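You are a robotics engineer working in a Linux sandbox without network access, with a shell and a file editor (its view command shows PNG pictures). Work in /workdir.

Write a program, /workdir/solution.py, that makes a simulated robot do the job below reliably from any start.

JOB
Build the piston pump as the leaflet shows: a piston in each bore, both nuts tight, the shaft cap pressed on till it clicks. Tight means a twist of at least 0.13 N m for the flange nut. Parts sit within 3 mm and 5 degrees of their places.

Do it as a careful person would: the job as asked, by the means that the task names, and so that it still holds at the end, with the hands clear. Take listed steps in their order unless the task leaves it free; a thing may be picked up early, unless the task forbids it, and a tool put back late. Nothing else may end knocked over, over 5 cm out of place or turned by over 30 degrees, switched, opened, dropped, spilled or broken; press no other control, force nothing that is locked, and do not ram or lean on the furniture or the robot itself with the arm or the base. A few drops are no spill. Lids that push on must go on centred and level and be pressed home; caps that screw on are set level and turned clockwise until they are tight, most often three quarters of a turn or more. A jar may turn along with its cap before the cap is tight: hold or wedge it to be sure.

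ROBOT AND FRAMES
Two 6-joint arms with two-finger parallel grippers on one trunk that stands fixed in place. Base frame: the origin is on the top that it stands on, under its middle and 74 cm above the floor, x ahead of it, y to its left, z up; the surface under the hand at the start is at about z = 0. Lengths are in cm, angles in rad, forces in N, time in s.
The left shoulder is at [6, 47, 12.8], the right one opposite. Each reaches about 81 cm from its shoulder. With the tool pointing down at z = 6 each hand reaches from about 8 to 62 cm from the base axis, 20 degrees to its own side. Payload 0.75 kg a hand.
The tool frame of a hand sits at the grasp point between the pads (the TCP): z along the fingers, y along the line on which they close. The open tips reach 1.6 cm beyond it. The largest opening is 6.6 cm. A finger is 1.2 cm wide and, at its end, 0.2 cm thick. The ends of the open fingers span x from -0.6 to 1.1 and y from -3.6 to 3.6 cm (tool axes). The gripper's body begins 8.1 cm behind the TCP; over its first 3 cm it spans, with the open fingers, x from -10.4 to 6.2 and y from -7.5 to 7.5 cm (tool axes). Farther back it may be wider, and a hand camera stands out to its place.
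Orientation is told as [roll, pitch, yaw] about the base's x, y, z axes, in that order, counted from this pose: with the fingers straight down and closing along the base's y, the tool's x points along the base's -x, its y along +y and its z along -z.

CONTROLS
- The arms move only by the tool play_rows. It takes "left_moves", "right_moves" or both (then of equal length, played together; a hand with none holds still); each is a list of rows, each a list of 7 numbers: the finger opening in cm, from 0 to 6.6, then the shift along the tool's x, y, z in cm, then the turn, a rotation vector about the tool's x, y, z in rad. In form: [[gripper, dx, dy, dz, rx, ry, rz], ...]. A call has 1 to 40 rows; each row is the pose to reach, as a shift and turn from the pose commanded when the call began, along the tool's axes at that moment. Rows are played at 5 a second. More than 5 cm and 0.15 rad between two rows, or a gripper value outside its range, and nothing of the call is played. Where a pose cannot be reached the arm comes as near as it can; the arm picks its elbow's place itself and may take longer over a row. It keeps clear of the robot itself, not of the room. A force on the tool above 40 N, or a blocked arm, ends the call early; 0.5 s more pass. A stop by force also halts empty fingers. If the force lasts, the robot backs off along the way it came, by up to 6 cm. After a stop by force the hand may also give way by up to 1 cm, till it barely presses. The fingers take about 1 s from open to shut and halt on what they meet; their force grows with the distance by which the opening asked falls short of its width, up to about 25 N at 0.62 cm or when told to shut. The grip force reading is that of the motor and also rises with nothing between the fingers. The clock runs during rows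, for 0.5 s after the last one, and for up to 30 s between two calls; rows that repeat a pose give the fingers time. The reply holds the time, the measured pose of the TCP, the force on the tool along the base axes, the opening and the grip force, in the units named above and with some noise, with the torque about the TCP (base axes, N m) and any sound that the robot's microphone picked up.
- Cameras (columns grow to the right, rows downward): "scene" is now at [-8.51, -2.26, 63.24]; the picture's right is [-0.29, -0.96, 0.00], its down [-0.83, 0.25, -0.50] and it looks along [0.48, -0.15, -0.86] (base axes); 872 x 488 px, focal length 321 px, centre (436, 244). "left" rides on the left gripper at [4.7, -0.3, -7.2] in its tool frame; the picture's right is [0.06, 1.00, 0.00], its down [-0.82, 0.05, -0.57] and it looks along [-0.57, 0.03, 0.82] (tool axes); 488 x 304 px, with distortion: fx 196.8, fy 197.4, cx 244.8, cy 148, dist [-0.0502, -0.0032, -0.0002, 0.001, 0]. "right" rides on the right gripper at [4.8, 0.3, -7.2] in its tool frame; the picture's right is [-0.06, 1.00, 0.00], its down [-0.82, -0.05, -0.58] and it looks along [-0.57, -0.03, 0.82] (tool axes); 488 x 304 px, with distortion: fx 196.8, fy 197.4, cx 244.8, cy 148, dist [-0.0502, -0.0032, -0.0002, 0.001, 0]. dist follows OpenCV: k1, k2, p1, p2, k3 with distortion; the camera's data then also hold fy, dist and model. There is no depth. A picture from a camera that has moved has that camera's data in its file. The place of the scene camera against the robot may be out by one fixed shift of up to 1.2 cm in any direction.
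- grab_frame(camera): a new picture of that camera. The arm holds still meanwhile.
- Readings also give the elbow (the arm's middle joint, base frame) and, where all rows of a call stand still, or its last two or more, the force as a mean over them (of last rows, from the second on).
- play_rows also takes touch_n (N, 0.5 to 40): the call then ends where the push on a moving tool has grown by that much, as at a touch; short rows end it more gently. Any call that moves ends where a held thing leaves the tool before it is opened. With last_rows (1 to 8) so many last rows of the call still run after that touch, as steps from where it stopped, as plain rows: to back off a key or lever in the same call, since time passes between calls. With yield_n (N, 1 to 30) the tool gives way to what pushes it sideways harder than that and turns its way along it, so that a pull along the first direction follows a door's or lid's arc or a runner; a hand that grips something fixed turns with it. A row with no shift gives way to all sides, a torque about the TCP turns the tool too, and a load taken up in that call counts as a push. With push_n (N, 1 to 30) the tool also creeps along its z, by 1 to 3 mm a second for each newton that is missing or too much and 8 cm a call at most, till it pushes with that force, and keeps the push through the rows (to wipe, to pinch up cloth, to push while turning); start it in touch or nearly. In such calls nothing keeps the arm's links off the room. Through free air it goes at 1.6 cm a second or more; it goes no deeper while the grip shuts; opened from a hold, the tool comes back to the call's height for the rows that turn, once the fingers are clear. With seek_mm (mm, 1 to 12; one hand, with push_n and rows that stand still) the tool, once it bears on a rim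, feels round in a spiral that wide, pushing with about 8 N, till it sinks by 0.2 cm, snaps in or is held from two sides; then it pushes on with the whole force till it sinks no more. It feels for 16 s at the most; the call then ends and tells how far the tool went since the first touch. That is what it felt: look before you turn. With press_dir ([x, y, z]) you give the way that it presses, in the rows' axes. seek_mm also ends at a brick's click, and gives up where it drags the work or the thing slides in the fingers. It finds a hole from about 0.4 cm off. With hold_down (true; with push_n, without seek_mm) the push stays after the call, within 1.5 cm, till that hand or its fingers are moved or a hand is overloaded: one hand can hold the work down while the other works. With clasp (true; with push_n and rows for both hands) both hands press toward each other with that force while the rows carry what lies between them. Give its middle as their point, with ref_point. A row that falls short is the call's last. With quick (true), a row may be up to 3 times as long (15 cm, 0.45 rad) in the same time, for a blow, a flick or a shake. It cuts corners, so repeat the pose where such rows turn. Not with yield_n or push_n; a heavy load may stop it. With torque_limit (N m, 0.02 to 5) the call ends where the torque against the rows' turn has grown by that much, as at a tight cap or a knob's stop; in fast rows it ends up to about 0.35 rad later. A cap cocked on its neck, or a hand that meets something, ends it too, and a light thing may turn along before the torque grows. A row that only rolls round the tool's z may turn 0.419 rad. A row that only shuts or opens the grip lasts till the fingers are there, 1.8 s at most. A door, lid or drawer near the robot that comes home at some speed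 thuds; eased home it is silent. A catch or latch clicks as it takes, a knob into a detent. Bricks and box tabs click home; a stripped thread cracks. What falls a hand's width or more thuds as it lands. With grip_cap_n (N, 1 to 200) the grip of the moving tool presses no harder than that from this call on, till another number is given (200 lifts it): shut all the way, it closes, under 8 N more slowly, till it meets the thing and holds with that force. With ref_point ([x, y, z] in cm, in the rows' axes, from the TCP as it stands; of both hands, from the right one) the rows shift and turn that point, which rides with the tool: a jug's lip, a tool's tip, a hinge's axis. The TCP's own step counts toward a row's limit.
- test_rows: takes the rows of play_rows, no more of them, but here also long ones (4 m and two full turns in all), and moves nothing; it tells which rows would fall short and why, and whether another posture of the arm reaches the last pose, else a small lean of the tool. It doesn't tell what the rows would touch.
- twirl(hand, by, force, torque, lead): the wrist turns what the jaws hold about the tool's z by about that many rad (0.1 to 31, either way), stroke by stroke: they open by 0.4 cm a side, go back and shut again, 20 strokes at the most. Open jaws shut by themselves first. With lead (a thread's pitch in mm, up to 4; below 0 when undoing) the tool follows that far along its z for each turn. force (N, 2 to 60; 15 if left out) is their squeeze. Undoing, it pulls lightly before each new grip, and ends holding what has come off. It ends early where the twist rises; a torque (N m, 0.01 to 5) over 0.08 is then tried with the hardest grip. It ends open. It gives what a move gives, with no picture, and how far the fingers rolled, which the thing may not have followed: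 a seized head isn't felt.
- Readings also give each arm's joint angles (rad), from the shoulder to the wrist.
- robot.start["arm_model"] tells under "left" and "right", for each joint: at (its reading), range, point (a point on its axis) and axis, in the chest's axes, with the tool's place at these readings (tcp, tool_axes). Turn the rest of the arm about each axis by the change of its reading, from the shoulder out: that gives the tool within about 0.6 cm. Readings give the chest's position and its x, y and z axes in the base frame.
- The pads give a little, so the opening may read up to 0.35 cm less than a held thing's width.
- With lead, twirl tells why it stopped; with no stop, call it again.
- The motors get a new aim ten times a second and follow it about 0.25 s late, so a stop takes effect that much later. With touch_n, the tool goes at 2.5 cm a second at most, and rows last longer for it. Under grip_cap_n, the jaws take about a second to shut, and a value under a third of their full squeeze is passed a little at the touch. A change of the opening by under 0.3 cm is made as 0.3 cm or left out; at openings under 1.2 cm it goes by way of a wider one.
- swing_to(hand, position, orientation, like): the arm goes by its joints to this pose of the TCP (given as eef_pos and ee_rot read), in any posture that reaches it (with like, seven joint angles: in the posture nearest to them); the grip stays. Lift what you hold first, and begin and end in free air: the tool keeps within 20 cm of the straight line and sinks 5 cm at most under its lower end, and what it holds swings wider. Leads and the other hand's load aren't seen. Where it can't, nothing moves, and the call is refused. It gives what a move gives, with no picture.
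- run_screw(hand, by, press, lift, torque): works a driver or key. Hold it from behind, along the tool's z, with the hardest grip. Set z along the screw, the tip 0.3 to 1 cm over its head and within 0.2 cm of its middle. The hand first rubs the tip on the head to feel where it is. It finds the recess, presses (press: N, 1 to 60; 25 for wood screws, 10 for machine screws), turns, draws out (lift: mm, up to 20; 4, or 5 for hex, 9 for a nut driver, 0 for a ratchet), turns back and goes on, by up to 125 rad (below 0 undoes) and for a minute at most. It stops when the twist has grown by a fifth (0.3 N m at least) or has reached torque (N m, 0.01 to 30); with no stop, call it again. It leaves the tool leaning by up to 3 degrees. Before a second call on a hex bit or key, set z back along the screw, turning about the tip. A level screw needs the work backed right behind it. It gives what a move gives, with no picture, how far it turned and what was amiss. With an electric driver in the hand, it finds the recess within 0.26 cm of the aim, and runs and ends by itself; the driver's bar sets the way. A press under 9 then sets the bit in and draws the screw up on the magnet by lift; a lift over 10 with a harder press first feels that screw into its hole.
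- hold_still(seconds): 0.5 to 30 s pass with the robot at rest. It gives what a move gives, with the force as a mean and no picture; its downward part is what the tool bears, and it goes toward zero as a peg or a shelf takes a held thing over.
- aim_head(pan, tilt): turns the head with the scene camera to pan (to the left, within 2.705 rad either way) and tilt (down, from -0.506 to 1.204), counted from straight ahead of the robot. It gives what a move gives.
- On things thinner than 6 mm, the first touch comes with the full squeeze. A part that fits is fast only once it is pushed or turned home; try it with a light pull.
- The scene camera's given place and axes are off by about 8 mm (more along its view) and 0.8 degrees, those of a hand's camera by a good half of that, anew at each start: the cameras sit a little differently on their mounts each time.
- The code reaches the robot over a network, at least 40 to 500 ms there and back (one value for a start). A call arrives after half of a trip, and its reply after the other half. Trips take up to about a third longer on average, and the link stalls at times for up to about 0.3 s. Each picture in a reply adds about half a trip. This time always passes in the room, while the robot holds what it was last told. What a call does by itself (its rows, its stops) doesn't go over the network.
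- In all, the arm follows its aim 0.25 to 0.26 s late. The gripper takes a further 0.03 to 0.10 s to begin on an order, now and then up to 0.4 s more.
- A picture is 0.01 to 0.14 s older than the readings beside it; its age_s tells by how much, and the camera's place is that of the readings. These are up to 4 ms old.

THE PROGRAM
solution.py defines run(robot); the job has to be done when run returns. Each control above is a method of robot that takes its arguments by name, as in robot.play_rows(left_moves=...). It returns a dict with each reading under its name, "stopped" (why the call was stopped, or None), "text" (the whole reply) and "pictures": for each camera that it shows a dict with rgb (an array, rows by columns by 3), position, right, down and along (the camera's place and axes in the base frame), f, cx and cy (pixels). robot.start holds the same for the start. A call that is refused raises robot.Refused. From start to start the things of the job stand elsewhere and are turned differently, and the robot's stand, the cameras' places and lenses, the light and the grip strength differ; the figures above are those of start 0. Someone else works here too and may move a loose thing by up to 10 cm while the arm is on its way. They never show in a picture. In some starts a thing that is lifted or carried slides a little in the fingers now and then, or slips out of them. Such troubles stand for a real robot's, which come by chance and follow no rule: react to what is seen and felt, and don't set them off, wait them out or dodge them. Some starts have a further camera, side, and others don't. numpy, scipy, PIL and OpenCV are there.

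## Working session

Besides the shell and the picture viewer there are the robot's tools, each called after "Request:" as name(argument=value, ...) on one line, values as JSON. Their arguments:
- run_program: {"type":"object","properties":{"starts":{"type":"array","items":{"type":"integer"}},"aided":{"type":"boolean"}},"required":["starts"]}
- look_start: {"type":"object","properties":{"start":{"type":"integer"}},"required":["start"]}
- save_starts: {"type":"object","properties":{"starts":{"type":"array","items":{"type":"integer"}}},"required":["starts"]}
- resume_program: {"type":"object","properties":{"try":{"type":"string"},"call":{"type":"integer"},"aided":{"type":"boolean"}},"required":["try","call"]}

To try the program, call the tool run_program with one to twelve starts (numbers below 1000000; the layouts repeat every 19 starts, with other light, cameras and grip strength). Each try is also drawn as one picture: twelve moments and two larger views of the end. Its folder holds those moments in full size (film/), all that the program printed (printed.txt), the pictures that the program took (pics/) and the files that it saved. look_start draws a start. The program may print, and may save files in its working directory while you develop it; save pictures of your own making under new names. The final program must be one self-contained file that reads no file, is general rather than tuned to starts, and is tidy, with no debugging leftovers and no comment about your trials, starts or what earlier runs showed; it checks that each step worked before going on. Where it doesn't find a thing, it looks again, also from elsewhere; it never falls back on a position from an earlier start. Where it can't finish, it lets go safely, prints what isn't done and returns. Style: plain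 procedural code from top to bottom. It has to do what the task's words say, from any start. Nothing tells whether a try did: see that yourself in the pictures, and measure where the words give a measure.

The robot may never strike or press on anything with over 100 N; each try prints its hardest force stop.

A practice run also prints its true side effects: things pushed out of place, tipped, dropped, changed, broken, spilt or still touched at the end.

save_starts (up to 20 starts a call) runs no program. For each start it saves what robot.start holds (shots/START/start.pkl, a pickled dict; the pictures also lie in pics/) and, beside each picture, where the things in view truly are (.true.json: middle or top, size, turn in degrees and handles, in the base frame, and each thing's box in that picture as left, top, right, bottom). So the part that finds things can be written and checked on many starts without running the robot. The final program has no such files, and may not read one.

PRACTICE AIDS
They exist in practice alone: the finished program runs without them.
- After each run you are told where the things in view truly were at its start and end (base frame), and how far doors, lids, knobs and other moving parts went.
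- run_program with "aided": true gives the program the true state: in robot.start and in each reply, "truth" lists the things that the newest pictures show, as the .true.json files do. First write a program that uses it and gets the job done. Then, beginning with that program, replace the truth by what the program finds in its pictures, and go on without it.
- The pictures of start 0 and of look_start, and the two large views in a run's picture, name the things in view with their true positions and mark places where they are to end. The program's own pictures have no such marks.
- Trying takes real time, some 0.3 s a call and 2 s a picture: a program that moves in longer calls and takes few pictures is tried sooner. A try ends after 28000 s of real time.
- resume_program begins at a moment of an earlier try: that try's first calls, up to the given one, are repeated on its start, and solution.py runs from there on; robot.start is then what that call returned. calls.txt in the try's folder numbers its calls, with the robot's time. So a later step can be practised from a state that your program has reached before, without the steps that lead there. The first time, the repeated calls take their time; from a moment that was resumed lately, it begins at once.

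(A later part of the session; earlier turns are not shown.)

```bash
cd /workdir/dev && cat src/e_plan.py
```

```text
# ---------------------------------------------------------------- planning grips and ways

TIP = np.array([0.37, 0, 1.63])
TILTS = (0, 0.15, 0.3, 0.45, 0.6)
FAR_TILTS = (*TILTS, 0.75, 0.9)
NEAR_TILTS = (0, 0.15, -0.15, 0.3, -0.3, 0.45, -0.45)
RIGHTING_TILTS = (-0.7, 0.85, -0.85, 1.0)
SPINS = np.arange(ROUND) * TURN / ROUND
SAFE_HEIGHT = 12.5


def hull_points(opening):
    """Points all over the gripper, in the tool's frame."""
    points = [grid(np.linspace(-3, 3, 5), np.linspace(-7.5, 7.5, 13), (-8.1, -11)),
              grid((-10.8, -8, -5.5), (-2.5, 0, 2.5), (-10.2, -12.5, -15)), grid((6.6, 4), (-1.5, 1.5), (-7.2, -10)),
              grid((-3, 3), (-3, 3), (-14, -17, -20, -23))]
    for back in (0, 0.5, 1, 1.7, 2.5, 3.3, 4.2, 5.2, 6.2, 7.4, 8.6):
        across = np.linspace(max(-0.122 - 0.366 * back, -2.5), 0.875 + 0.197 * back, 3 + int(back / 2))
        for side in (1, -1):
            points.append(grid(across, side * (opening / 2 + np.array([0.1 * back, 0.21 + 0.44 * back])), (TIP[2] - back,)))
    return np.vstack(points)


def held_points(hand):
    name = ARMS[hand]['held']
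    return moved(BODIES[name]['pose'], edges_of(name, np.array([99, 0, 0]))[::3, :3])


def obstacles(without=()):
    """The solids of all things that stand in the room, with the table and the robot's own column and feet."""
    names = [name for name in BODIES if name not in without and BODIES[name]['parent'] not in HANDS]
    fixed = solid([(0, 0, 1, 0)]) + rod(5.5, 0, 3) + rod(3.5, 0, 70, -1)
    for arm in ARMS.values():
        fixed += rod(10.5, 0, 5, *arm['shoulder'][:2]) + rod(7.5, 0, 17, *arm['shoulder'][:2])
    return np.concatenate([pieces_of(fixed, 'solid'), solids_of(names, np.eye(4))])


def clearance(points, solids):
    middle = points.mean(0)
    near = (solids[..., :3] @ middle - solids[..., 3]).max(1) < norm(points - middle, axis=1).max() + 4
    solids = solids[near].astype(np.float32)
    gaps = points.astype(np.float32) @ solids[..., :3].reshape(-1, 3).T - solids[..., 3].ravel()
    return gaps.reshape(len(points), -1, FACES).max(2).min(initial=4)


def arm_clearance(hand, q):
    """How far the forearm stays from the leaflet, the only thing that is tall enough to be in its way."""
    if 'leaflet' not in BODIES:
        return 4
    points = links(hand, q)[1]
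    return clearance(np.linspace(points[2], points[3], 8), solids_of(['leaflet'], np.eye(4)) + (0, 0, 0, 3))


def is_lying(pose):
    return lean_of(pose) > 1


def grip_on(name, source, spin, tilt):
    """The tool's pose in the frame of the part that it grips. The fingertips stay off the table."""
    pinch, depth = part_of(name).pinch, part_of(name).depth
    if is_lying(source):
        depth = 0.4
    elif source[2, 3] < 1 or not BODIES[name]['parent']:
        depth = min(depth, pinch - 0.08)
    if kind_of(name) == 'nut':
        spin, pinch = spin + TURN / 12, pinch + 0.3 * abs(tilt) * (not is_lying(source))
    return tool_pose((0, 0, pinch), spin, tilt) @ frame((0, 0, depth) - TIP)


def crowding(hand, tool):
    """By how many cm the hand is nearer to its own shoulder than the robot allows. Its wide side needs more room, and
    low down so do fingers that point outward."""
    outward = np.array([*polar(1, bearing_from(hand, tool[:3, 3])), 0])
    wide, pointing, low = abs(outward @ tool[:3, 1]), outward @ tool[:3, 2], np.clip((9 - tool[2, 3]) / 5, 0, 1)
    needed = 12.8 + 3.7 * wide + low * (1.5 + 1.6 * wide + max(22 * pointing, 5.5 * pointing))
    return max(0, needed - range_from(hand, tool[:3, 3]))


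def awkwardness(hand, tool, rise, points, solids, slant=0.1):
    """The cost of working at a pose and straight above it: infinite if it is out of reach, if something is in the way or
    if the jaws slant too much. A pose at which something has just gone wrong costs more."""
    postures = [motor_angles(hand, raised(tool, height)) for height in (0, rise)]
    if not all(in_range(q, 0.06) for q in postures) or abs(tool[2, 1]) > slant:
        return np.inf
    gap = min(clearance(moved(raised(tool, height), points), solids) for height in (0, rise / 2, rise))
    cramped = clearance(moved(tool, points[points[:, 2] < -2]), solids)
    if gap < -0.05 or min(arm_clearance(hand, q) for q in postures) < 0.5:
        return np.inf
    failures = sum(norm(twist(inv(tool) @ other) * (0.1, 0.1, 0.1, 1, 1, 1)) < 0.4 for other in STATE['shunned'])
    return (4 * max(0, 0.5 - gap) + 2 * max(0, 1.5 - cramped) + 3 * max(0, 1.0 - postures[1][2]) + 6 * crowding(hand, tool)
            + 0.15 * postures[0][5] ** 2 + 0.3 * abs(postures[0][3]) + 1.5 * failures)


def strain(name, hand, tool):
    """By how many cm a heavy part is too far out for the shoulder to raise it with ease."""
    return max(0, range_from(hand, moved(tool, np.array([0, 0, -11]))) - 52) * (name in ('barrel', 'housing'))


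def easiest(choices, rise, opening, without, slant=0.1):
    """Of several lists of tool poses, the one that is easiest for one of the hands, with that hand."""
    solids, points = obstacles(without), hull_points(opening)
    costs = [(max(awkwardness(hand, tool, rise, points, solids, slant) + 8 * abs(tool[2, 1]) for tool in tools)
              + 4 * lean_of(tools[0] @ POINTING_DOWN) + 0.5 * (hand != STATE['busy']), hand, tools)
             for hand in HANDS for tools in choices]
    cost, hand, tools = min(costs, key=lambda choice: choice[0])
    if cost == np.inf:
        raise Mishap(without[0])
    return hand, tools


def plan_move(name, source, seat):
    """The best way to take a part from a pose to a seat: the cost, the hand, the grip and the part's turn on the seat."""
    part, goal, rise = part_of(name), raised(seat_pose(seat), seat.release), headroom(name, seat) - seat.release + 2.6
    solids, points = obstacles([name]), hull_points(part.opening)
    lift = max(4, part.height - part.pinch + 3.3)
    turns = np.subtract.outer(np.arange(ROUND), np.arange(ROUND)) % (ROUND // part.symmetry)
    # A nut is best held by its flats, and the housing so that its ears do not hide the base from the camera.
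    likings = {'nut': np.where(np.arange(ROUND) % 7, 2.5, 0), 'housing': 0.8 * np.abs(np.cos(SPINS))}
    liking = likings.get(None if is_lying(source) else kind_of(name), 0 * SPINS)
    best = np.inf, None, None, None
    near = min(range_from(hand, source[:3, 3]) for hand in HANDS) < 18
    for tilt in RIGHTING_TILTS if is_lying(source) else NEAR_TILTS if near else TILTS if seat.carrier else FAR_TILTS:
        # Tilted backward, the camera looks down along a slim part and can no longer tell where its foot is.
        tilting = abs(tilt) * (2 if tilt > 0 or is_lying(source) else 12 if kind_of(name) in SLIM else 3)
        for hand in HANDS if best[0] > tilting else ():
            grips = [grip_on(name, source, spin, tilt) for spin in SPINS]
            taking = liking + [awkwardness(hand, source @ grip, lift, points, solids) + 0.4 * strain(name, hand, source @ grip)
                               for grip in grips]
            if min(taking) < best[0]:
                putting = [awkwardness(hand, goal @ grip, rise, points, solids) + 0.3 * strain(name, hand, goal @ grip) ** 2
                           if strain(name, hand, goal @ grip) < 3.5 else np.inf for grip in grips]
                costs = np.where((turns == 0) | (kind_of(name) == 'nut'), np.add.outer(taking, putting), np.inf) + tilting
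                take, put = np.unravel_index(costs.argmin(), costs.shape)
                if costs[take, put] < best[0]:
                    best = costs[take, put], hand, grips[take], upright(yaw=SPINS[put] - SPINS[take])
    return best


def within_reach(hand, tool):
    """Joint angles for a pose; where it is too far or too high, with the fingers tilted away from the shoulder."""
    across = np.array([*polar(1, bearing_from(hand, tool[:3, 3]) - TURN / 4), 0])
    for tilt in np.arange(0, 1.2, 0.05):
        q = motor_angles(hand, frame(tool[:3, 3], across * tilt) @ frame(-tool[:3, 3]) @ tool)
        if in_range(q, 0.08):
            break
    return np.clip(q, LOWEST + 0.08, HIGHEST - 0.08)


def through(postures):
    legs = [np.linspace(a, b, 2 + int(np.abs(b - a).max() / 0.04))[1:] for a, b in zip(postures, postures[1:])]
    return np.vstack([postures[0], *legs])


def way_to(hand, tool):
    """The lowest way to a pose that is clear of everything. A long way also passes over all that may have been moved."""
    arm = ARMS[hand]
    points, solids = hull_points(max(arm['opening'], arm['width'])), obstacles()
    if arm['held']:
        points = np.vstack([points, held_points(hand)])
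    ends = pose_of(hand), tool
    lowest = 0 if norm((ends[0] - tool)[:2, 3]) < 5 else SAFE_HEIGHT + moved(tool, np.zeros(3))[2] - moved(tool, points)[:, 2].min()
    ways = []
    for height in [lowest] + [height for height in (12, 16, 20, 25, 31, 38, 45) if height > lowest]:
        for pull in (0, 0.35):
            vias = []
            for end in ends:
                inward = (arm['shoulder'] - end[:3, 3]) * (1, 1, 0) * pull * (range_from(hand, end[:3, 3]) > 34)
                high = raised(end, max(0, height - end[2, 3]))
                vias.append([within_reach(hand, high), within_reach(hand, frame(inward) @ high)])
            path = through([arm['q'], *vias[0], *vias[1][::-1], within_reach(hand, tool)])
            tools = [true_tool(hand, q) for q in path]
            away = [min(norm(pose[:3, 3] - end[:3, 3]) for end in ends) for pose in tools]
            spare = min(min(clearance(moved(pose, points), solids), arm_clearance(hand, q)) - min(2.0, 0.3 * distance)
                        for pose, q, distance in zip(tools, path, away))
            if spare > 0:
                return path
            ways.append((spare, path))
    return max(ways, key=lambda way: way[0])[1]


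def travel(hand, tool):
    """Goes from one pose in free air to another, after the other arm has made room."""
    arm, other = ARMS[hand], HANDS[hand == 'left']
    if STATE['busy'] == other:
        park(other)
    STATE['busy'] = hand
    for _ in range(3):
        get_in_step(hand)
        path = way_to(hand, tool)
        follow(hand, timed(hand, path, 3.0))
        short = norm((true_tool(hand, path[-1]) - pose_of(hand))[:3, 3])
        if short < 1.8:
            return
        arm['in step'] = False
        slide(hand, raised(pose_of(hand), 2))
    if short > 5:
        raise Stuck(f'the {hand} arm is blocked')


def heave(hand):
    """Raises a part that is too heavy for the shoulder so far out: the elbow lifts it and the wrist draws it in first."""
    arm = ARMS[hand]
    for _ in range(24):
        q = arm['command'].copy()
        q[[1, 2, 4]] = arm['q'][1] - 0.09, max(0.35, 1.75 - 1.6 * arm['q'][1]), min(q[4] + 0.22, 2.08)
        send(hand, np.linspace(arm['command'], q, 5)[1:])
        if arm['q'][1] < 0.55:
            break
    arm['in step'] = False


def park(hand):
    travel(hand, tool_pose(ARMS[hand]['shoulder'] * (1, 1, 0) + (26, 0, 36), 0))
    STATE['busy'] = None


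# ---------------------------------------------------------------- fine moves
# Small moves stick and jerk. A dive from above, with shoulder, elbow and wrist all sliding, misses its aim by much the
# same amount each time, so the miss is learned and trimmed away. After a dive the arm creeps on downward, smoothly.

def miss(hand, goal, point):
    """How far a point that rides with the tool is from where the goal would have it."""
    return moved(goal, point) - moved(pose_of(hand), point)


def lift_angles(hand, q, point):
    """The change of the joints that lifts a point of the tool straight up by 1 cm."""
    tool, points, axes = links(hand, q)
    motion = np.cross(axes, moved(tool, point) - points)
    change = np.array([0, -0.6, -1, 0, 0, 0])
    change[[0, 4]] = np.linalg.solve(motion[[0, 4], :2].T, -(change @ motion)[:2])
    return change / (change @ motion)[2]


def use_trim(hand, *place):
    """Goes on with the trim that was learned at this place."""
    arm = ARMS[hand]
    arm['trim'] = arm['trims'].setdefault(place, {'angles': np.zeros(6), 'dives': 0})
    arm['trim']['dives'] = min(arm['trim']['dives'], 2)


def dive(hand, goal, point, height=2.2, learn=True):
    """Comes down onto a pose from this height above it."""
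    get_in_step(hand)
    arm, end = ARMS[hand], motor_angles(hand, goal)
    trim, lift = arm['trim'], lift_angles(hand, end, point)
    way = np.where(np.abs(lift) > 0.001, np.sign(lift), 0).astype(int)
    up, down = leads(hand, end)[[1 + way, 1 - way], np.arange(6)] + trim['angles']
    top = end + height * lift
    rising = timed(hand, straight(hand, pose_of(hand), true_tool(hand, top)), 1.3)
    falling = np.linspace(top, end, 2 + int(max(1, height / 0.8)))
    send(hand, [*(rising + up), top + up, *(falling + down)])
    if learn and arm['in step']:
        trim['dives'] += 1
        trim['angles'] = np.clip(trim['angles'] + (end - arm['q']) / min(trim['dives'], 3), -0.03, 0.03)


def line_up(hand, goal, point, tolerance, height=2.2):
    """Dives onto a pose again and again until a point of the tool is where it should be."""
    for attempt in range(7):
        dive(hand, goal, point, height)
        if norm(miss(hand, goal, point) * (1, 1, 0.5)) < tolerance * (1 + attempt / 5):
            return True
    return False


def lower(hand, goal, speed=0.6):
    """Goes on straight down to a pose."""
    return follow(hand, timed(hand, straight(hand, pose_of(hand), goal), speed), ARMS[hand]['trim']['angles'])


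def push_down(hand, goal, point, overshoot):
    """Goes down to a pose in steps and makes up for the arm's lag. The soft arm pushes with some 9 N for each cm that
    it is asked to go beyond what stops it, so the overshoot limits the force. Gives the height that is left."""
    aside, lag, stalls, height, clicks = np.zeros(3), 0, 0, -miss(hand, goal, point)[2], STATE['clicks']
    for _ in range(30):
        wanted = max(0, height - 0.8)
        depth = min(overshoot, height - wanted + lag)
        reply = lower(hand, frame(aside) @ raised(goal, height - depth), 0.4)
        off = miss(hand, goal, point)
        gained, height = height + off[2], -off[2]
        stalls = stalls + 1 if gained < 0.05 else 0
        if height < 0.03 or stalls and depth == overshoot or stalls > 2 and height < 0.3:
            break
        if reply['stopped'] or STATE['clicks'] > clicks:
            break
        aside = np.clip(aside + 0.6 * off * (gained > 0.1), -0.3, 0.3) * (1, 1, 0)
        lag = np.clip(lag + 0.6 * (height - wanted) + 0.2 * (wanted == 0), 0, overshoot)
    return height


def sway(hand, goal, point):
    """Swings the arm to either side while the wrist draws a point in or out to its aim, so that a ring which bears
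    lightly on a rim can find its way in."""
    arm, rows = ARMS[hand], np.arange(1, 23)
    swing = 0.16 / range_from(hand, goal[:3, 3]) + LEAD[1, 0]
    bend = -miss(hand, goal, point)[:2] @ polar(1, bearing_from(hand, goal[:3, 3])) / 21.6
    lead = (arm['command'] - arm['q'])[4]
    bend += np.sign(bend) * max(0, LEAD[1, 4] - np.sign(bend) * lead) * (abs(bend) > 0.002)
    commands = np.tile(arm['command'], (len(rows), 1))
    commands[:, 0] += swing * np.interp(rows, (0, 5, 15, 22), (0, 1, -1, 0.4))
    commands[:, 4] += bend * np.minimum(1, rows / 5)
    send(hand, commands)


def wait(seconds):
    return note(STATE['robot'].hold_still(seconds=seconds))
```

```bash
cd /workdir/dev && cat src/f_search.py
```

```text
# ---------------------------------------------------------------- looking round

# Places to look from: distance from the shoulder, and angle toward the middle.
LOOKOUTS = ((24, 15), (24, 55), (24, 90), (40, 62), (42, 38), (42, 14))
MORE_LOOKOUTS = ((38, 85), (30, 115), (30, -20), (52, 55), (54, 25))
HIGH = 36
FLAT = (0.3, 0.3, 0.05, 0.015, 0.015, 0.1)
LEANING = (0.4, 0.4, 0.8, 0.15, 0.15, 0.1)
LEANS = {'valve plate': (0, 0.35, 0.7), 'retainer': (0, 0.35, 0.7), 'thrust plate': (0, 0.35, 0.7),
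         'piston': (1.51, 1.2), 'shaft': (TURN / 4, 1.3)}


def lookout(hand, distance, degrees):
    shoulder = ARMS[hand]['shoulder']
    heading = -np.sign(shoulder[1]) * np.radians(degrees)
    position = (*shoulder[:2] + polar(min(distance, 42), heading), HIGH)
    return tool_pose(position, heading, np.clip((distance - 30) / 45, 0, 0.55))


def look_at(point, height, turn=0.0):
    """Takes a picture of a place from about this high over it, with the hand that has the better view."""
    solids, points, choices = obstacles(), hull_points(OPEN), []
    for hand in HANDS:
        heading = bearing_from(hand, point) + turn
        for back, tilt, more in grid(np.arange(-3, 37, 3), TILTS, (0, 8)):
            tool = tool_pose(point + (*polar(-back, heading), height + more), heading, tilt)
            _, down, ahead = moved(inv(tool @ MOUNTS[hand]), point)
            cost = 0.1 * np.hypot(down, ahead) + 4 * abs(np.arctan2(down, ahead) + 0.2) + tilt + 0.4 * (hand != STATE['busy'])
            if not choices or cost < min(choices, key=lambda choice: choice[0])[0]:
                choices.append((cost + awkwardness(hand, tool, 0, points, solids), hand, tool))
    _, hand, tool = min(choices, key=lambda choice: choice[0])
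    ARMS[hand]['opening'] = OPEN
    travel(hand, tool)
    return look(hand)


def views_of_leads(names, tried):
    """Closer pictures of the places where something like these things was seen, while the things are missing."""
    while True:
        leads = [(merit, name, *point) for merit, name, point in STATE['leads']
                 if name in names and name not in BODIES and not is_near(point, tried, 5) and not is_taken(point, name)]
        if not leads or len(tried) > 11:
            return
        _, name, *point = max(leads)
        tried.append(np.array(point))
        yield look_at(tried[-1], 24 if name in PAINTED else 16)


def views_round(point, names):
    """Pictures of a place and its surroundings, and then of all the table."""
    tried = []
    for offset in ((0, 0), (9, 0), (-9, 0), (0, 12), (0, -12)) if point is not None else ():
        yield look_at(point * (1, 1, 0) + (*offset, 0), 24)
        yield from views_of_leads(names, tried)
    for hand in sorted(HANDS, key=lambda hand: hand != STATE['busy']):
        for place in MORE_LOOKOUTS + LOOKOUTS:
            yield from views_of_leads(names, tried)
            travel(hand, lookout(hand, *place))
            yield look(hand)


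def unexplained(view, height):
    """The view without the edges of known things, and without all that stands higher than this or hides it."""
    size, eye = view['valid'].shape, pose_of(view['camera'])[:3, 3]
    points = on_plane(view, np.mgrid[1.5:size[0]:4, 1.5:size[1]:4][::-1].reshape(2, -1).T, height)
    solids = np.concatenate([obstacles()[1:], solids_of([view['hand'] + ' fingers'], np.eye(4))])
    free = in_work_area(points) & (norm((points - eye)[:, :2], axis=1) < 1.3 * eye[2])
    free &= ~np.concatenate([hidden(some, eye, solids, 0, 0.1) for some in np.array_split(points, 8)])
    mask = cv2.resize(free.reshape(-1, int(np.ceil((size[1] - 1.5) / 4))).astype(np.uint8), size[::-1])
    for name in filter(shape_of, BODIES):
        edges, pose = visible_edges(view, name)[0], relative(name, view['camera'])[0]
        edges = np.vstack([edges, edges - (0, 0, 1.2 * (name in PAINTED), 0, 0, 0)])
        dashes = np.stack([project(view, moved(pose, edges[:, :3] + reach * edges[:, 3:])) for reach in (-0.45, 0.45)], 1)
        cv2.polylines(mask, dashes.round().astype(np.int32), False, 0, 3)
    return {**view, 'fields': {0: view['fields'][0] * mask[..., None]}}


def corners_of(name):
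    return np.vstack(pieces_of(shape_of_kind(name), 'edge'))[:, :3]


def leaning(name, lean):
    """A part's pose when it leans this much with its middle over the origin, and the edges that it then shows from above."""
    pose = frame(rotation=(0, lean, 0)) @ upright(z=-part_of(name).height / 2)
    place_body(name, None, pose, np.zeros(6))
    eye = moved(inv(pose), np.array([0, 0, 50]))
    edges, own = edges_of(name, eye), solids_of([name], pose)
    drop_body(name)
    pose = raised(pose, -moved(pose, corners_of(name))[:, 2].min())
    edges = edges[~hidden(edges[:, :3], eye, own, 0.08, -0.01)]
    edges = carried(pose, edges if lean > 1 else circles_of(edges))
    edges = edges[np.abs(edges[:, 5]) < 0.8]
    gaps, spread = norm(edges[:, None, :2] - edges[:, :2], axis=2), [0]
    while len(spread) < 45 and gaps[spread].min(0).max() > 0.2:
        spread.append(gaps[spread].min(0).argmax())
    return pose, edges[spread]


def yellowness(colours):
    return (colours[..., 0] - colours[..., 2]) / (colours[..., 0] + colours[..., 2] + 20)


def piston_colours(view, pose, spots):
    """From 0 to 1: how clearly the picture shows a white streak that ends in a brass head at each spot."""
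    marks = moved(pose, np.vstack([grid((0,), (0, -1, 1), (0.4, 1.2, 2.0, 2.8)), (0, 0, 3.8), (0, 0, 4.4)]))
    image = cv2.GaussianBlur(view['image'], (0, 0), 1.0)
    colours = np.concatenate([sample(image, project(view, seen_at(view, marks, some)))
                              for some in np.array_split(spots, 1 + len(spots) // 9000)])
    white = colours[:, :12].min(2).reshape(-1, 3, 4)
    streak = np.clip((white[:, 0] - white[:, 1:].max(1)) / 45, -1, 1).mean(1)
    return np.clip(streak, 0, 1) * np.clip(yellowness(colours[:, 12:]).mean(1) / 0.42, 0, 1) ** 2


def facing(view, lean, spots):
    """From 0 to 1: how well a leaning part would face the camera at each spot. Seen edge on, any line would do for it."""
    foot, top = seen_at(view, np.array([(0, 0, 0), about_y(lean * (lean < 1))[:, 2]]), spots).transpose(1, 0, 2)
    return np.clip(((foot - top) * foot).sum(1) / norm(foot, axis=1) * 5 - 2.8, 0, 1)


def fallen_guesses(view, name, near=None):
    """Poses in which a part may have come to rest, the likeliest first."""
    found = []
    for heights in ((0, 1.2), (3, 4)):
        bare = unexplained(view, heights[-1] + 0.7)
        busy = cv2.blur((norm(bare['fields'][0], axis=2) > 0.7).astype(np.float32), (19, 19))[::2, ::2] > 0.12
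        for lean in LEANS.get(kind_of(name), (0, 0.4, TURN / 4)):
            pose, edges = leaning(name, lean)
            yaws = np.arange(0, TURN, TURN / (28 if lean > 1 else 18 if lean > 0.5 else 10)) if lean else [0]
            for height in heights:
                points = on_plane(view, 2 * np.argwhere(busy)[:, ::-1], height + edges[:, 2].mean()) - (0, 0, edges[:, 2].mean())
                points = points if near is None else points[norm((points - near)[:, :2], axis=1) < 3.5]
                if not len(points):
                    continue
                spots = np.c_[np.repeat(points, len(yaws), 0), np.tile(yaws, len(points))]
                likeness = piston_colours(view, pose, spots) if kind_of(name) == 'piston' else facing(view, lean, spots)
                spots, likeness = spots[likeness > 0.2], likeness[likeness > 0.2]
                scores = agreement(bare, edges, spots, 1.0) * np.sqrt(likeness)
                for _ in range(4):
                    if scores.max(initial=0) > 0.12:
                        spot = spots[scores.argmax()]
                        found.append((scores.max() - 0.02 * height - 0.05 * abs(np.sin(2 * lean)), upright(*spot) @ pose))
                        scores[norm(spots[:, :2] - spot[:2], axis=1) < 1.5] = 0
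    return sorted(found, key=lambda guess: -guess[0])


def middle_of(name, pose):
    return moved(pose, np.array([0, 0, part_of(name).height / 2]))


def about_middle(name, doubt):
    pose = pose_of(name)
    return about(inv(pose) @ frame(middle_of(name, pose)), doubt)


def enter_fallen(name, pose, doubt):
    place_body(name, None, pose, np.full(6, 1e-3))
    loosen(name, about_middle(name, doubt))
    loosen(name, (0, 0, 0, 0, 0, 0.1 * (part_of(name).symmetry < ROUND)))


def could_rest(name, pose):
    """Whether a fitted pose is near the seat that it was tried on, or else on something and not inside it."""
    if BODIES[name]['parent']:
        return abs((pose - pose_of(name))[2, 3]) < 0.7
    return -0.35 < clearance(moved(pose, corners_of(name)), obstacles([name])) < 0.7


def choose_place(view, name, places, least):
    """Enters a part that is missing at the likeliest of some places, if the picture shows it at any of them.
    Each place is a function that enters the part, with its arguments and a weight."""
    best, bar, before = None, 7, evidence(view)
    for weight, place, *arguments in places:
        place(name, *arguments)
        found = best_fit(view, name)
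        if found['merit'] > least and found['share'] > 0.25:
            score = weight * (evidence_with(view, name, found) - before)
            if score > bar and could_rest(name, pose_of(view['camera']) @ found['pose']):
                best, bar = (place, arguments, found), score + 2
        drop_body(name)
    if best:
        place, arguments, found = best
        place(name, *arguments)
        take_in(name, view['camera'], found['pose'], found['cov'])
    return best is not None


def splines(view, end):
    """How much one end of the lying shaft (-1 its foot, 1 its top) looks splined: more streaky than the plain part next
    to it, and with another gleam."""
    pose = inv(camera_of(view)) @ pose_of('shaft')
    across = np.cross(pose[:3, 2], middle_of('shaft', pose))
    offsets = np.outer(np.linspace(-0.6, 0.6, 13), across / norm(across))
    outer, inner = (sample(view['image'].mean(2), project(view, moved(pose, axis)[:, None] + offsets)).mean(0)
                    for axis in (grid((0,), (0,), 5.4 + end * reach + np.linspace(-0.4, 0.4, 5)) for reach in (3.7, 1.9)))
    step = min(np.abs(outer[2:-2] - inner[k:k + 9]).mean() for k in range(5))
    return step + 2 * (np.abs(np.diff(outer, 2)).mean() - np.abs(np.diff(inner, 2)).mean())


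def orient_shaft(views):
    if sum(splines(view, 1) - splines(view, -1) for view in views) > 0:
        enter_fallen('shaft', pose_of('shaft') @ frame((0, 0, 10.8), (np.pi, 0, 0)), FLAT)


def find_fallen(view, name, point):
    """Enters a part that lies near a point in a close picture: flat on what is under it, or else leaning anyhow."""
    edges = np.vstack(pieces_of(shape_of_kind(name), 'edge'))
    edges, guesses, flat, askew = edges[edges[:, 2] > 0], fallen_guesses(view, name, point), [], []
    for score, pose in guesses[:10]:
        spun = [pose @ upright(yaw=spin) for spin in np.arange(0, TURN / part_of(name).symmetry, 0.08)]
        pose = max(spun, key=lambda turned: agreement(view, carried(turned, edges), np.zeros((1, 4)), 1.0)[0])
        if score > 0.6 * guesses[0][0]:
            askew.append((0.7 if kind_of(name) in SLIM else 0.9, enter_fallen, pose, LEANING))
            if abs(np.sin(2 * lean_of(pose))) < 0.2 and abs(clearance(moved(pose, corners_of(name)), obstacles())) < 0.3:
                flat.append((1, enter_fallen, pose, FLAT))
    return choose_place(view, name, flat + askew, 0.42)


def hunt(view, name, tried, least):
    """Looks for a part that has fallen. It counts as found when two close pictures from different sides agree."""
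    guesses = fallen_guesses(view, name)[:20]
    for score, pose in guesses:
        point = middle_of(name, pose)
        if score > min(0.25, max(least, 0.9 * guesses[0][0])) and not is_near(point, tried, 3):
            tried.append(point)
            views = []
            for turn in (0, 0.9, -0.9):
                views.append(look_at(point, 8, turn))
                survey(views[-1])
                if name in BODIES and track(views[-1], name, about_middle(name, FLAT if kind_of(name) in SLIM else LEANING)):
                    if name == 'shaft':
                        orient_shaft(views)
                    return True
                lose(name)
                if not find_fallen(views[-1], name, point):
                    break
    lose(name)
    return False


def shows_brass(view, seat):
    """In outline, the head of a piston that is home hardly differs from its empty hole. In colour it does."""
    head = moved(relative(seat.carrier, view['camera'])[0] @ seat.pose, grid((-0.25, 0.25), (-0.25, 0.25), (4.7,)))
    colours = sample(view['image'], project(view, head)[None])[0]
    return yellowness(colours).min() > 0.15 and colours[:, 0].min() > 80


def find_on_seat(view, name, seat, home=False):
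    """Looks for a part that is home or, unless it must be, at any height on the way there. Near the top it may lean."""
    if name in BODIES:
        lose(name)
    refit_round(view, seat)
    top = seat.gate - 0.3
    places = [(1, place_body, seat.carrier, seat.pose, SEATED)]
    for height in () if home else np.linspace(0, top, 1 + int(np.ceil(top)))[1:]:
        doubt = GUIDED if seat.release and height < top else PERCHED
        places.append((0.8, place_body, seat.carrier, raised(seat.pose, height), doubt))
    if not choose_place(view, name, places, 0.4) and kind_of(name) == 'piston' and shows_brass(view, seat):
        place_body(name, seat.carrier, seat.pose, SEATED)
    return name in BODIES


def rack_of(name):
    return next((rack for rack, parts in RACKS.items() if name in parts), None)


def vacancies(name):
    """The places on a part's rack that are made for its kind and are not known to be taken."""
    rack = rack_of(name)
    taken = [BODIES[other]['pose'][:3, 3] for other in children(rack)]
    return [frame(position) for other, position in RACKS[rack].items()
            if kind_of(other) == kind_of(name) and not is_near(np.array(position), taken, 1)]


def find(name, seat=None, doubtful=()):
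    """Finds a thing that is missing: one that was not seen yet, was moved, or has fallen. Doubtful places and faint
    likenesses are left for a second round."""
    rack, last = rack_of(name), STATE['last_seen'].get(name)
    for tried, least in ((list(doubtful), 0.25), ([], 0.14)):
        if seat and last is not None and is_near(last, [seat_pose(seat)[:3, 3]], 5):
            top = seat_pose(seat)[:3, 3] + (0, 0, part_of(name).height)
            if any(find_on_seat(look_at(top, seat.gate + 4, turn), name, seat) for turn in (0, 0.8)):
                return
        for view in views_round(last, (name, rack)):
            survey(view)
            if name in BODIES:
                return
            places = [(1, place_body, rack, pose, IN_RACK) for pose in vacancies(name)] if rack in BODIES else []
            if places and choose_place(view, name, places, 0.55):
                return
            if (rack in BODIES or name not in (*STATE['stock'], *PAINTED)) and hunt(view, name, tried, least):
                STATE['stock'].discard(name)
                return
    raise Stuck(f'the {name} was not found')


def look_round():
    """Finds the base, the racks, the loose parts and the leaflet."""
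    views = []
    for hand in HANDS:
        fit(view_of(hand, STATE['robot'].start['pictures'][hand]), hand + ' fingers')
        start = pose_of(hand)
        rising = [within_reach(hand, raised(start, height)) for height in np.linspace(0, max(1, HIGH - start[2, 3]), 6)[1:]]
        follow(hand, timed(hand, through([ARMS[hand]['q'], *rising, motor_angles(hand, lookout(hand, 26, 0))]), 3.0))
        get_in_step(hand)
    for hand in HANDS:
        for place in LOOKOUTS:
            follow(hand, timed(hand, through([ARMS[hand]['q'], motor_angles(hand, lookout(hand, *place))]), 3.0))
            views.append(look(hand))
            survey(views[-1])
        follow(hand, timed(hand, through([ARMS[hand]['q'], motor_angles(hand, lookout(hand, 26, 0))]), 3.0))
    if 'base' not in BODIES:
        find('base')
        views.append(look_at(pose_of('base')[:3, 3], 30))
    face_base(views)
    find_leaflet(views)
    for name in LANDMARKS:
        if name not in BODIES:
            find(name)
```

```bash
cd /workdir/dev && cat src/g_work.py
```

```text
# ---------------------------------------------------------------- taking and putting

IN_GRIP = np.array([0.05, 0.03, 0.06, 0.012, 0.03, 0.015])
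SAGGED = (0.03, 0.03, 0.6, 0.005, 0.005, 0.005)
SLID = (0.03, 0.03, 2.0, 0.01, 0.01, 0.01)
SLIPPED = (0.3, 0.03, 0.5, 0.02, 0.2, 0.06)
IN_PLACE = np.array([0.05, 0.05, 0.03, 0.008, 0.008, 0.03])
ASKEW = (0.25, 0.25, 0.4, 0.08, 0.08, 0.1)
PLAY = {'shaft': (0.5, 0.5, 1, 2.5, 2.5, 1), 'piston': (1.5, 1.5, 2, 8, 8, 0.1), 'nut': (1, 1, 2, 3, 3, 3)}
# How far the loose parts of the pump may shift whenever it is touched.
WOBBLE = {'barrel': (0.025, 0.025, 0, 0, 0, 0.015), 'collar': (0.02, 0.02, 0, 0, 0, 0),
          'retainer': (0.025, 0.025, 0, 0.004, 0.004, 0.06), 'shaft': (0.025, 0.025, 0, 0.005, 0.005, 0.015)}
# How far a part is pushed past what stops it.
OVERSHOOT = {'valve plate': 0.7, 'thrust plate': 0.7, 'piston': 1.15, 'bearing': 2.6, 'nut': 0.8, 'cap': 2.0}
SOCKETS = {'piston rack': 1.8, 'shaft rack': 2.8}
# Where to aim, try after try, ahead and aside of a seat: the camera tells least well how far ahead a part is.
RETRIES = ((0, 0), (-0.1, 0), (0.1, 0), (0, 0.1), (0, -0.1), (-0.2, 0), (0.2, 0))
# A place for a part: what carries it, its pose on that, the height over it at which it meets the first rim, and the
# height at which it is let go if it is then pressed or screwed home.
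Seat = namedtuple('Seat', 'carrier pose gate release', defaults=[0])


def resting_pose(name):
    pose = pose_of(name)
    return pose if lean_of(pose) > 0.12 else levelled(pose)


def seat_pose(seat):
    return levelled(pose_of(seat.carrier)) @ seat.pose


def off_seat(name, seat):
    return inv(seat.pose) @ relative(name, seat.carrier)[0]


def on_pump(name):
    return name in BODIES and BODIES[name]['parent'] in ('base', 'barrel')


def refit_round(view, seat):
    """Fits what carries a seat, and on the pump also the parts that guide the next ones."""
    if seat.carrier in RACKS:
        track(view, seat.carrier, NUDGED)
    else:
        guides = 'retainer' if on_pump('retainer') else 'collar', 'barrel', 'shaft', 'housing'
        for name in ('base', *filter(on_pump, guides)):
            fit(view, name, 0.5)


def loosen_pump():
    for name in filter(on_pump, WOBBLE):
        loosen(name, WOBBLE[name])


def check_place(hand, name):
    """Makes sure that a part still stands where it was seen."""
    view, parent = look(hand), BODIES[name]['parent']
    fit(view, hand + ' fingers')
    if parent in RACKS and visible_edges(view, parent)[1] > 0.2 and not track(view, parent, NUDGED):
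        raise Mishap(parent)
    if not track(view, name, NUDGED * (0.4 if parent else 1)) and not has_toppled(name):
        raise Mishap(name)


def check_hold(name, share, seat=None):
    """Sees how a part sits in the fingers, and where it is against its seat."""
    view, pose = look(BODIES[name]['parent']), pose_of(name)
    if seat:
        refit_round(view, seat)
    pads = inv(BODIES[name]['pose']) @ frame(TIP - (0, 0, part_of(name).depth))
    loosen(name, about(pads, IN_GRIP * share))
    shifts = [about(inv(pose) @ frame(pose[:3, 3]), SAGGED), about(pads, SLIPPED)]
    return track(view, name, *shifts, *[SLID] * (name == 'shaft'))


def take(name, hand, grip):
    arm, part = ARMS[hand], part_of(name)

    def above(height):
        return raised(resting_pose(name) @ grip, height)
    clear = 1.3 if is_lying(pose_of(name)) else part.height - part.pinch + part.depth
    arm['opening'], STATE['aimed'] = part.opening, above(0)
    # A tilted hand has to stand back to see the part.
    height, pointing = max(clear + 3.2, SAFE_HEIGHT - moved(above(0), TIP)[2]), above(0)[:3, 2]
    back = max(0, height / -pointing[2] - 4 / (norm(pointing[:2]) + 1e-6)) * (above(0)[2, 0] < 0)
    travel(hand, frame(pointing * (-back, -back, 0)) @ above(height))
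    check_place(hand, name)
    if back:
        travel(hand, above(clear + 3.2))
    use_trim(hand, 'take', BODIES[name]['parent'] or name)
    dive(hand, above(clear + 1.0), TIP)
    check_place(hand, name)
    line_up(hand, above(0.08), TIP, 0.11, max(2.2, clear + 1))
    set_grip(hand, 0)
    if abs(arm['width'] + 0.1 - part.width) > 0.33:
        raise Mishap(name)
    held = inv(pose_of(hand)) @ pose_of(name)
    place_body(name, hand, frame((0, -moved(held, np.array([0, 0, part.pinch]))[1], 0)) @ held, np.zeros(6))
    arm['held'] = name
    STATE['stock'].discard(name)
    if strain(name, hand, pose_of(hand)) > 2.5:
        heave(hand)
    else:
        slide(hand, raised(pose_of(hand), 4.0), 1.0)
    check_hold(name, 1)


def aim(name, seat, height):
    """The tool's pose that holds a part this high over its seat, in line with what guides it there."""
    pose = raised(seat_pose(seat), height)
    if seat.carrier == 'barrel' and on_pump('shaft'):
        shaft = pose_of('shaft')
        pose[:2, 3] = (shaft[:3, 3] + shaft[:3, 2] * min(10.8, pose[2, 3] - shaft[2, 3]))[:2]
    elif seat.carrier == 'barrel' and name == 'retainer':
        pose[:2, 3] = pose_of('collar')[:2, 3]
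    elif seat.carrier == 'barrel' and kind_of(name) == 'piston':
        holes = moved(pose_of('retainer'), np.array([(*polar(BORE_CIRCLE, k * TURN / 7), 0.4) for k in range(7)]))
        pose[:2, 3] += 0.7 * (holes[norm(holes - pose[:3, 3], axis=1).argmin()] - pose[:3, 3])[:2]
    return pose @ inv(BODIES[name]['pose'])


def foot_of(name):
    return BODIES[name]['pose'][:3, 3]


def retainer_tilt(name):
    """The retainer rocks on its collar under the lightest touch, so its tilt tells when a piston bears on it."""
    view, cov = look(BODIES[name]['parent']), STATE['cov'].copy()
    x, y = relative(name, 'retainer')[0][:2, 3]
    pivot = upright(yaw=np.arctan2(y, x)) @ upright(1.49)
    loosen('retainer', about(pivot, (0.04, 0.04, 0.005, 0.02, 0.1, 0.03)))
    found = best_fit(view, 'retainer')
    STATE['cov'] = cov
    if found['merit'] < 0.4:
        return 1.0
    return twist(inv(relative('retainer', view['camera'])[0] @ pivot) @ found['pose'] @ pivot)[4]


def stand_piston(name, seat):
    """Sets a piston's foot into the mouth of its hole. The arm's own creep does the last millimetres."""
    hand, goal = BODIES[name]['parent'], aim(name, seat, seat.release)
    outward = np.array([*polar(0.2, bearing_from(hand, goal[:3, 3])), 1])
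    line_up(hand, frame(0.3 * outward) @ goal, foot_of(name), 0.055)
    for _ in range(10):
        height = -miss(hand, goal, foot_of(name))[2]
        if height < -0.06 or height < 0.14 and retainer_tilt(name) > 0.03:
            break
        wait(np.clip((height - 0.1) * 20, 1, 4))


def has_entered(name, seat, lean):
    """Whether a part is on its seat, or far enough in to be pressed or screwed home."""
    off = off_seat(name, seat)
    highest = max(seat.release + 0.33, min(seat.gate - 0.55, seat.release + 2.4) if seat.release else 0)
    return norm(off[:2, 3]) < 0.4 + 0.04 * (seat.pose @ off)[2, 3] and off[2, 3] < highest and lean_of(off) < lean


def bears_on_rim(name, seat):
    return off_seat(name, seat)[2, 3] > seat.gate - 0.27


def insert(name, seat):
    """Lines a part up over the first rim on its way, dives through it and goes on down. A thin plate that lands on the
    rim is not pushed, which would only turn it in the fingers."""
    hand, bottom, gripped = BODIES[name]['parent'], max(seat.release, 0.1), BODIES[name]['pose']
    # The arm gives way forward under load. That frees a ring that was aimed short, and jams one that went too far.
    short, plate = 0 if kind_of(name) in ('piston', 'retainer') else 0.035, name in RACKS['plate rack']
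    for attempt, (ahead, aside) in enumerate(RETRIES):
        offset = frame(about_z(bearing_from(hand, pose_of(name)[:3, 3])) @ (ahead - short, aside, 0))
        line_up(hand, offset @ aim(name, seat, seat.gate + 0.3), foot_of(name), 0.07 if seat.gate else 0.3)
        entry = offset @ aim(name, seat, max(seat.gate - 0.6, bottom - 0.05))
        dive(hand, entry, foot_of(name), learn=False)
        for _ in range(3 * plate):
            if bears_on_rim(name, seat):
                sway(hand, entry, foot_of(name))
        if off_seat(name, seat)[2, 3] > bottom + 0.1 and name != 'retainer' and not (plate and bears_on_rim(name, seat)):
            overshoot = OVERSHOOT.get(kind_of(name), 1.2) * (1 + 0.08 * attempt)
            push_down(hand, offset @ aim(name, seat, bottom), foot_of(name), overshoot)
        sure = check_hold(name, 0.5) or off_seat(name, seat)[2, 3] < bottom + 0.2
        if sure and has_entered(name, seat, 0.15):
            return
        slide(hand, raised(pose_of(hand), seat.gate + 1.2 - off_seat(name, seat)[2, 3]), 1.0)
        get_in_step(hand)
        loosen_pump()
        if not check_hold(name, 1, seat) or lean_of(inv(gripped) @ BODIES[name]['pose']) > 0.3:
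            break
    raise Mishap(name)


def let_go(hand, opening, rise):
    ARMS[hand]['held'] = None
    set_grip(hand, opening)
    slide(hand, raised(pose_of(hand), rise), 1.0)


def headroom(name, seat):
    """How high over its seat a part has to come in: the housing passes over the whole shaft."""
    return 12.4 if name == 'housing' and seat.carrier else seat.gate


def check_rest(hand, name, seat):
    """Sees how a part has come to rest."""
    view = look(hand)
    if seat.carrier:
        fit(view, 'base' if on_pump(name) else seat.carrier, 0.5)
    seen = track(view, name, ASKEW)
    refit_round(view, seat)
    return seen and off_seat(name, seat)[2, 3] > -0.5


def put(name, seat):
    hand, entry = BODIES[name]['parent'], headroom(name, seat)
    STATE['aimed'] = None
    travel(hand, aim(name, seat, entry + 3.0))
    check_hold(name, 0.25, seat)
    STATE['aimed'] = aim(name, seat, seat.release)
    use_trim(hand, 'put', kind_of(name), seat.carrier)
    dive(hand, aim(name, seat, entry + 0.9), foot_of(name))
    check_hold(name, 0 if kind_of(name) == 'piston' else 0.25, seat)
    if entry > seat.gate:
        lower(hand, aim(name, seat, seat.gate + 1.0), 0.6)
        check_hold(name, 0.25, seat)
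    if kind_of(name) == 'piston' and seat.release > seat.gate - 0.5:
        stand_piston(name, seat)
    else:
        insert(name, seat)
    height = max(seat.release, off_seat(name, seat)[2, 3] - 0.15) if seat.release else 0
    doubt = IN_PLACE * PLAY.get(kind_of(name), 1) if seat.carrier else (0.3, 0.3, 0.02, 0.002, 0.002, 0.05)
    place_body(name, seat.carrier, raised(seat.pose, height), doubt)
    part = part_of(name)
    let_go(hand, part.opening, part.height - part.pinch + 3)
    loosen_pump()
    seen = seat.release or check_rest(hand, name, seat)
    if entry - height > 4.5:
        slide(hand, raised(pose_of(hand), entry - height - 2), 1.0)
    if not seen:
        raise Mishap(name)


def carry(name, seat):
    """Takes a part to a seat with one hand, if one can reach both. Tells whether it could."""
    cost, hand, grip, turn = plan_move(name, resting_pose(name), seat)
    if cost < np.inf:
        take(name, hand, grip)
        put(name, seat._replace(pose=seat.pose @ turn))
    return cost < np.inf


def free_spots(name):
    """Poses on the table with room round them. Those that are roomy and near to both arms come first."""
    solids, corners, spots = obstacles([name])[1:], corners_of(name)[::3], []
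    for position in grid(np.arange(14, 57, 3), np.arange(-42, 43, 3), (0,)):
        for yaw in (0, TURN / 4) if part_of(name).symmetry == 2 else (0,):
            spot = upright(*position, yaw)
            room = clearance(moved(spot, corners), solids)
            if norm(position) > 20 and room > 1.5:
                spots.append((max(range_from(hand, position) for hand in HANDS) - 4 * room, spot))
    return [spot for _, spot in sorted(spots, key=lambda spot: spot[0])]


def hand_over(name, seat):
    """Stands a part on the table, at the place from which it is taken on to its seat most easily. Tells whether it could."""
    ways = []
    for spot in free_spots(name):
        cost = plan_move(name, resting_pose(name), Seat(None, spot, 0))[0]
        cost += plan_move(name, spot, seat)[0] if cost < np.inf else 0
        ways += [(cost, spot)] if cost < np.inf else []
        if len(ways) == 6:
            break
    return bool(ways) and carry(name, Seat(None, min(ways, key=lambda way: way[0])[1], 0))


def rake(name):
    """Draws a fallen part that cannot be gripped toward the open table, with the tips of the shut fingers."""
    if BODIES[name]['parent'] or name in STATE['stock']:
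        return
    corners, solids = moved(pose_of(name), corners_of(name)), obstacles([name])[1:]
    way = max((np.array([*polar(3, angle), 0]) for angle in SPINS),
              key=lambda step: clearance(corners + step / 6, solids) + 0.3 * clearance(corners + step, solids))
    middle = middle_of(name, pose_of(name))
    top = corners[np.argsort(norm(corners - middle, axis=1))[:len(corners) // 3], 2].max()
    hand, (tool,) = easiest([[tool_pose((*middle[:2], top), heading, tilt) @ frame(-TIP)]
                             for heading in SPINS[::3] for tilt in NEAR_TILTS], 4, 0, [name])
    ARMS[hand]['opening'] = 0
    travel(hand, raised(tool, 4))
    use_trim(hand, 'rake')
    line_up(hand, raised(tool, 0.5), TIP, 0.15)
    lower(hand, raised(tool, -0.5))
    slide(hand, frame(way) @ raised(tool, -0.5), 0.5)
    slide(hand, raised(pose_of(hand), 3), 1.0)


def bring_out(name):
    """Brings a part that lies awkwardly into the open, gripped anywhere along it if it can be gripped at all."""
    source = pose_of(name)
    tools = [[source @ upright(z=-back) @ grip_on(name, source, spin, tilt)] for spin in SPINS
             for back in ((0, 2, 3.6) if kind_of(name) in SLIM else (0,)) for tilt in (-1.9, -1.6, -1.3, 1.3, 1.6, 1.9)]
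    try:
        hand, (tool,) = easiest(tools, 4, part_of(name).opening, [name])
    except Mishap:
        rake(name)
    else:
        take(name, hand, inv(source) @ tool)
    recover(name)


def stand_up(name, seat):
    """Stands a part up that has toppled: a slim one in its socket, any other on the table."""
    rack = rack_of(name)
    if kind_of(name) not in SLIM and hand_over(name, seat):
        lose(name)
    elif kind_of(name) not in SLIM or rack not in BODIES or not carry(name, Seat(rack, vacancies(name)[0], SOCKETS[rack])):
        bring_out(name)


def set_down(hand):
    """Sets what a hand holds on the table, as upright as the arm can hold it."""
    name, here = ARMS[hand]['held'], pose_of(hand)[:3, 3]
    solids, points = obstacles([name]), np.vstack([hull_points(ARMS[hand]['width'] + 1), held_points(hand)])
    tools = [tool_pose(spot[:3, 3], bearing_from(hand, spot[:3, 3]), tilt)
             for spot in free_spots(name)[::2] for tilt in (*FAR_TILTS, -0.3, -0.6, -0.8)]
    tools = [raised(tool, 0.1 - moved(tool, points)[:, 2].min()) for tool in tools]
    tool = min(tools, key=lambda tool: awkwardness(hand, tool, 3, points, solids) + 0.03 * norm(tool[:3, 3] - here)
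               + 6 * lean_of(tool @ BODIES[name]['pose']))
    travel(hand, raised(tool, 4))
    use_trim(hand, 'set down')
    push_down(hand, tool, TIP, 0.7)


def recover(name):
    """Gets the hand clear after a mishap, and forgets the thing that it happened to."""
    hand = STATE['busy'] or 'left'
    if STATE['aimed'] is not None:
        STATE['shunned'], STATE['aimed'] = STATE['shunned'] + [STATE['aimed']], None
    if ARMS[hand]['held'] and not has_let_slip(hand):
        try:
            set_down(hand)
        except Mishap:
            pass
    lose(name)
    if name in STATE['stock'] and rack_of(name):
        STATE['stock'].discard(name)
        lose(rack_of(name))
    let_go(hand, max(ARMS[hand]['opening'], min(OPEN, ARMS[hand]['width'] + 1.2)), 4.0)
    loosen_pump()


def is_seated(name, seat):
    turn = wrapped(yaw_of(off_seat(name, seat)), TURN / part_of(name).symmetry)
    turned = name in ('valve plate', 'retainer') and abs(turn) > 0.08
    return on_pump(name) and not turned and has_entered(name, seat, 0.2 if kind_of(name) == 'piston' else 0.09)


def install(name, seat):
    """Brings a part to its seat, from wherever it is or gets to."""
    STATE['shunned'], finds = [], []
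    for _ in range(14):
        try:
            if name not in BODIES:
                find(name, seat, [place for k, place in enumerate(finds) if is_near(place, finds[:k], 2)])
                finds += [] if BODIES[name]['parent'] else [middle_of(name, pose_of(name))]
            if is_seated(name, seat):
                return
            if is_lying(pose_of(name)):
                stand_up(name, seat)
            elif not carry(name, seat) and not hand_over(name, seat):
                rake(name)
                recover(name)
        except Mishap as mishap:
            recover(mishap.args[0])
    raise Stuck(f'the {name} could not be brought to its place')
```

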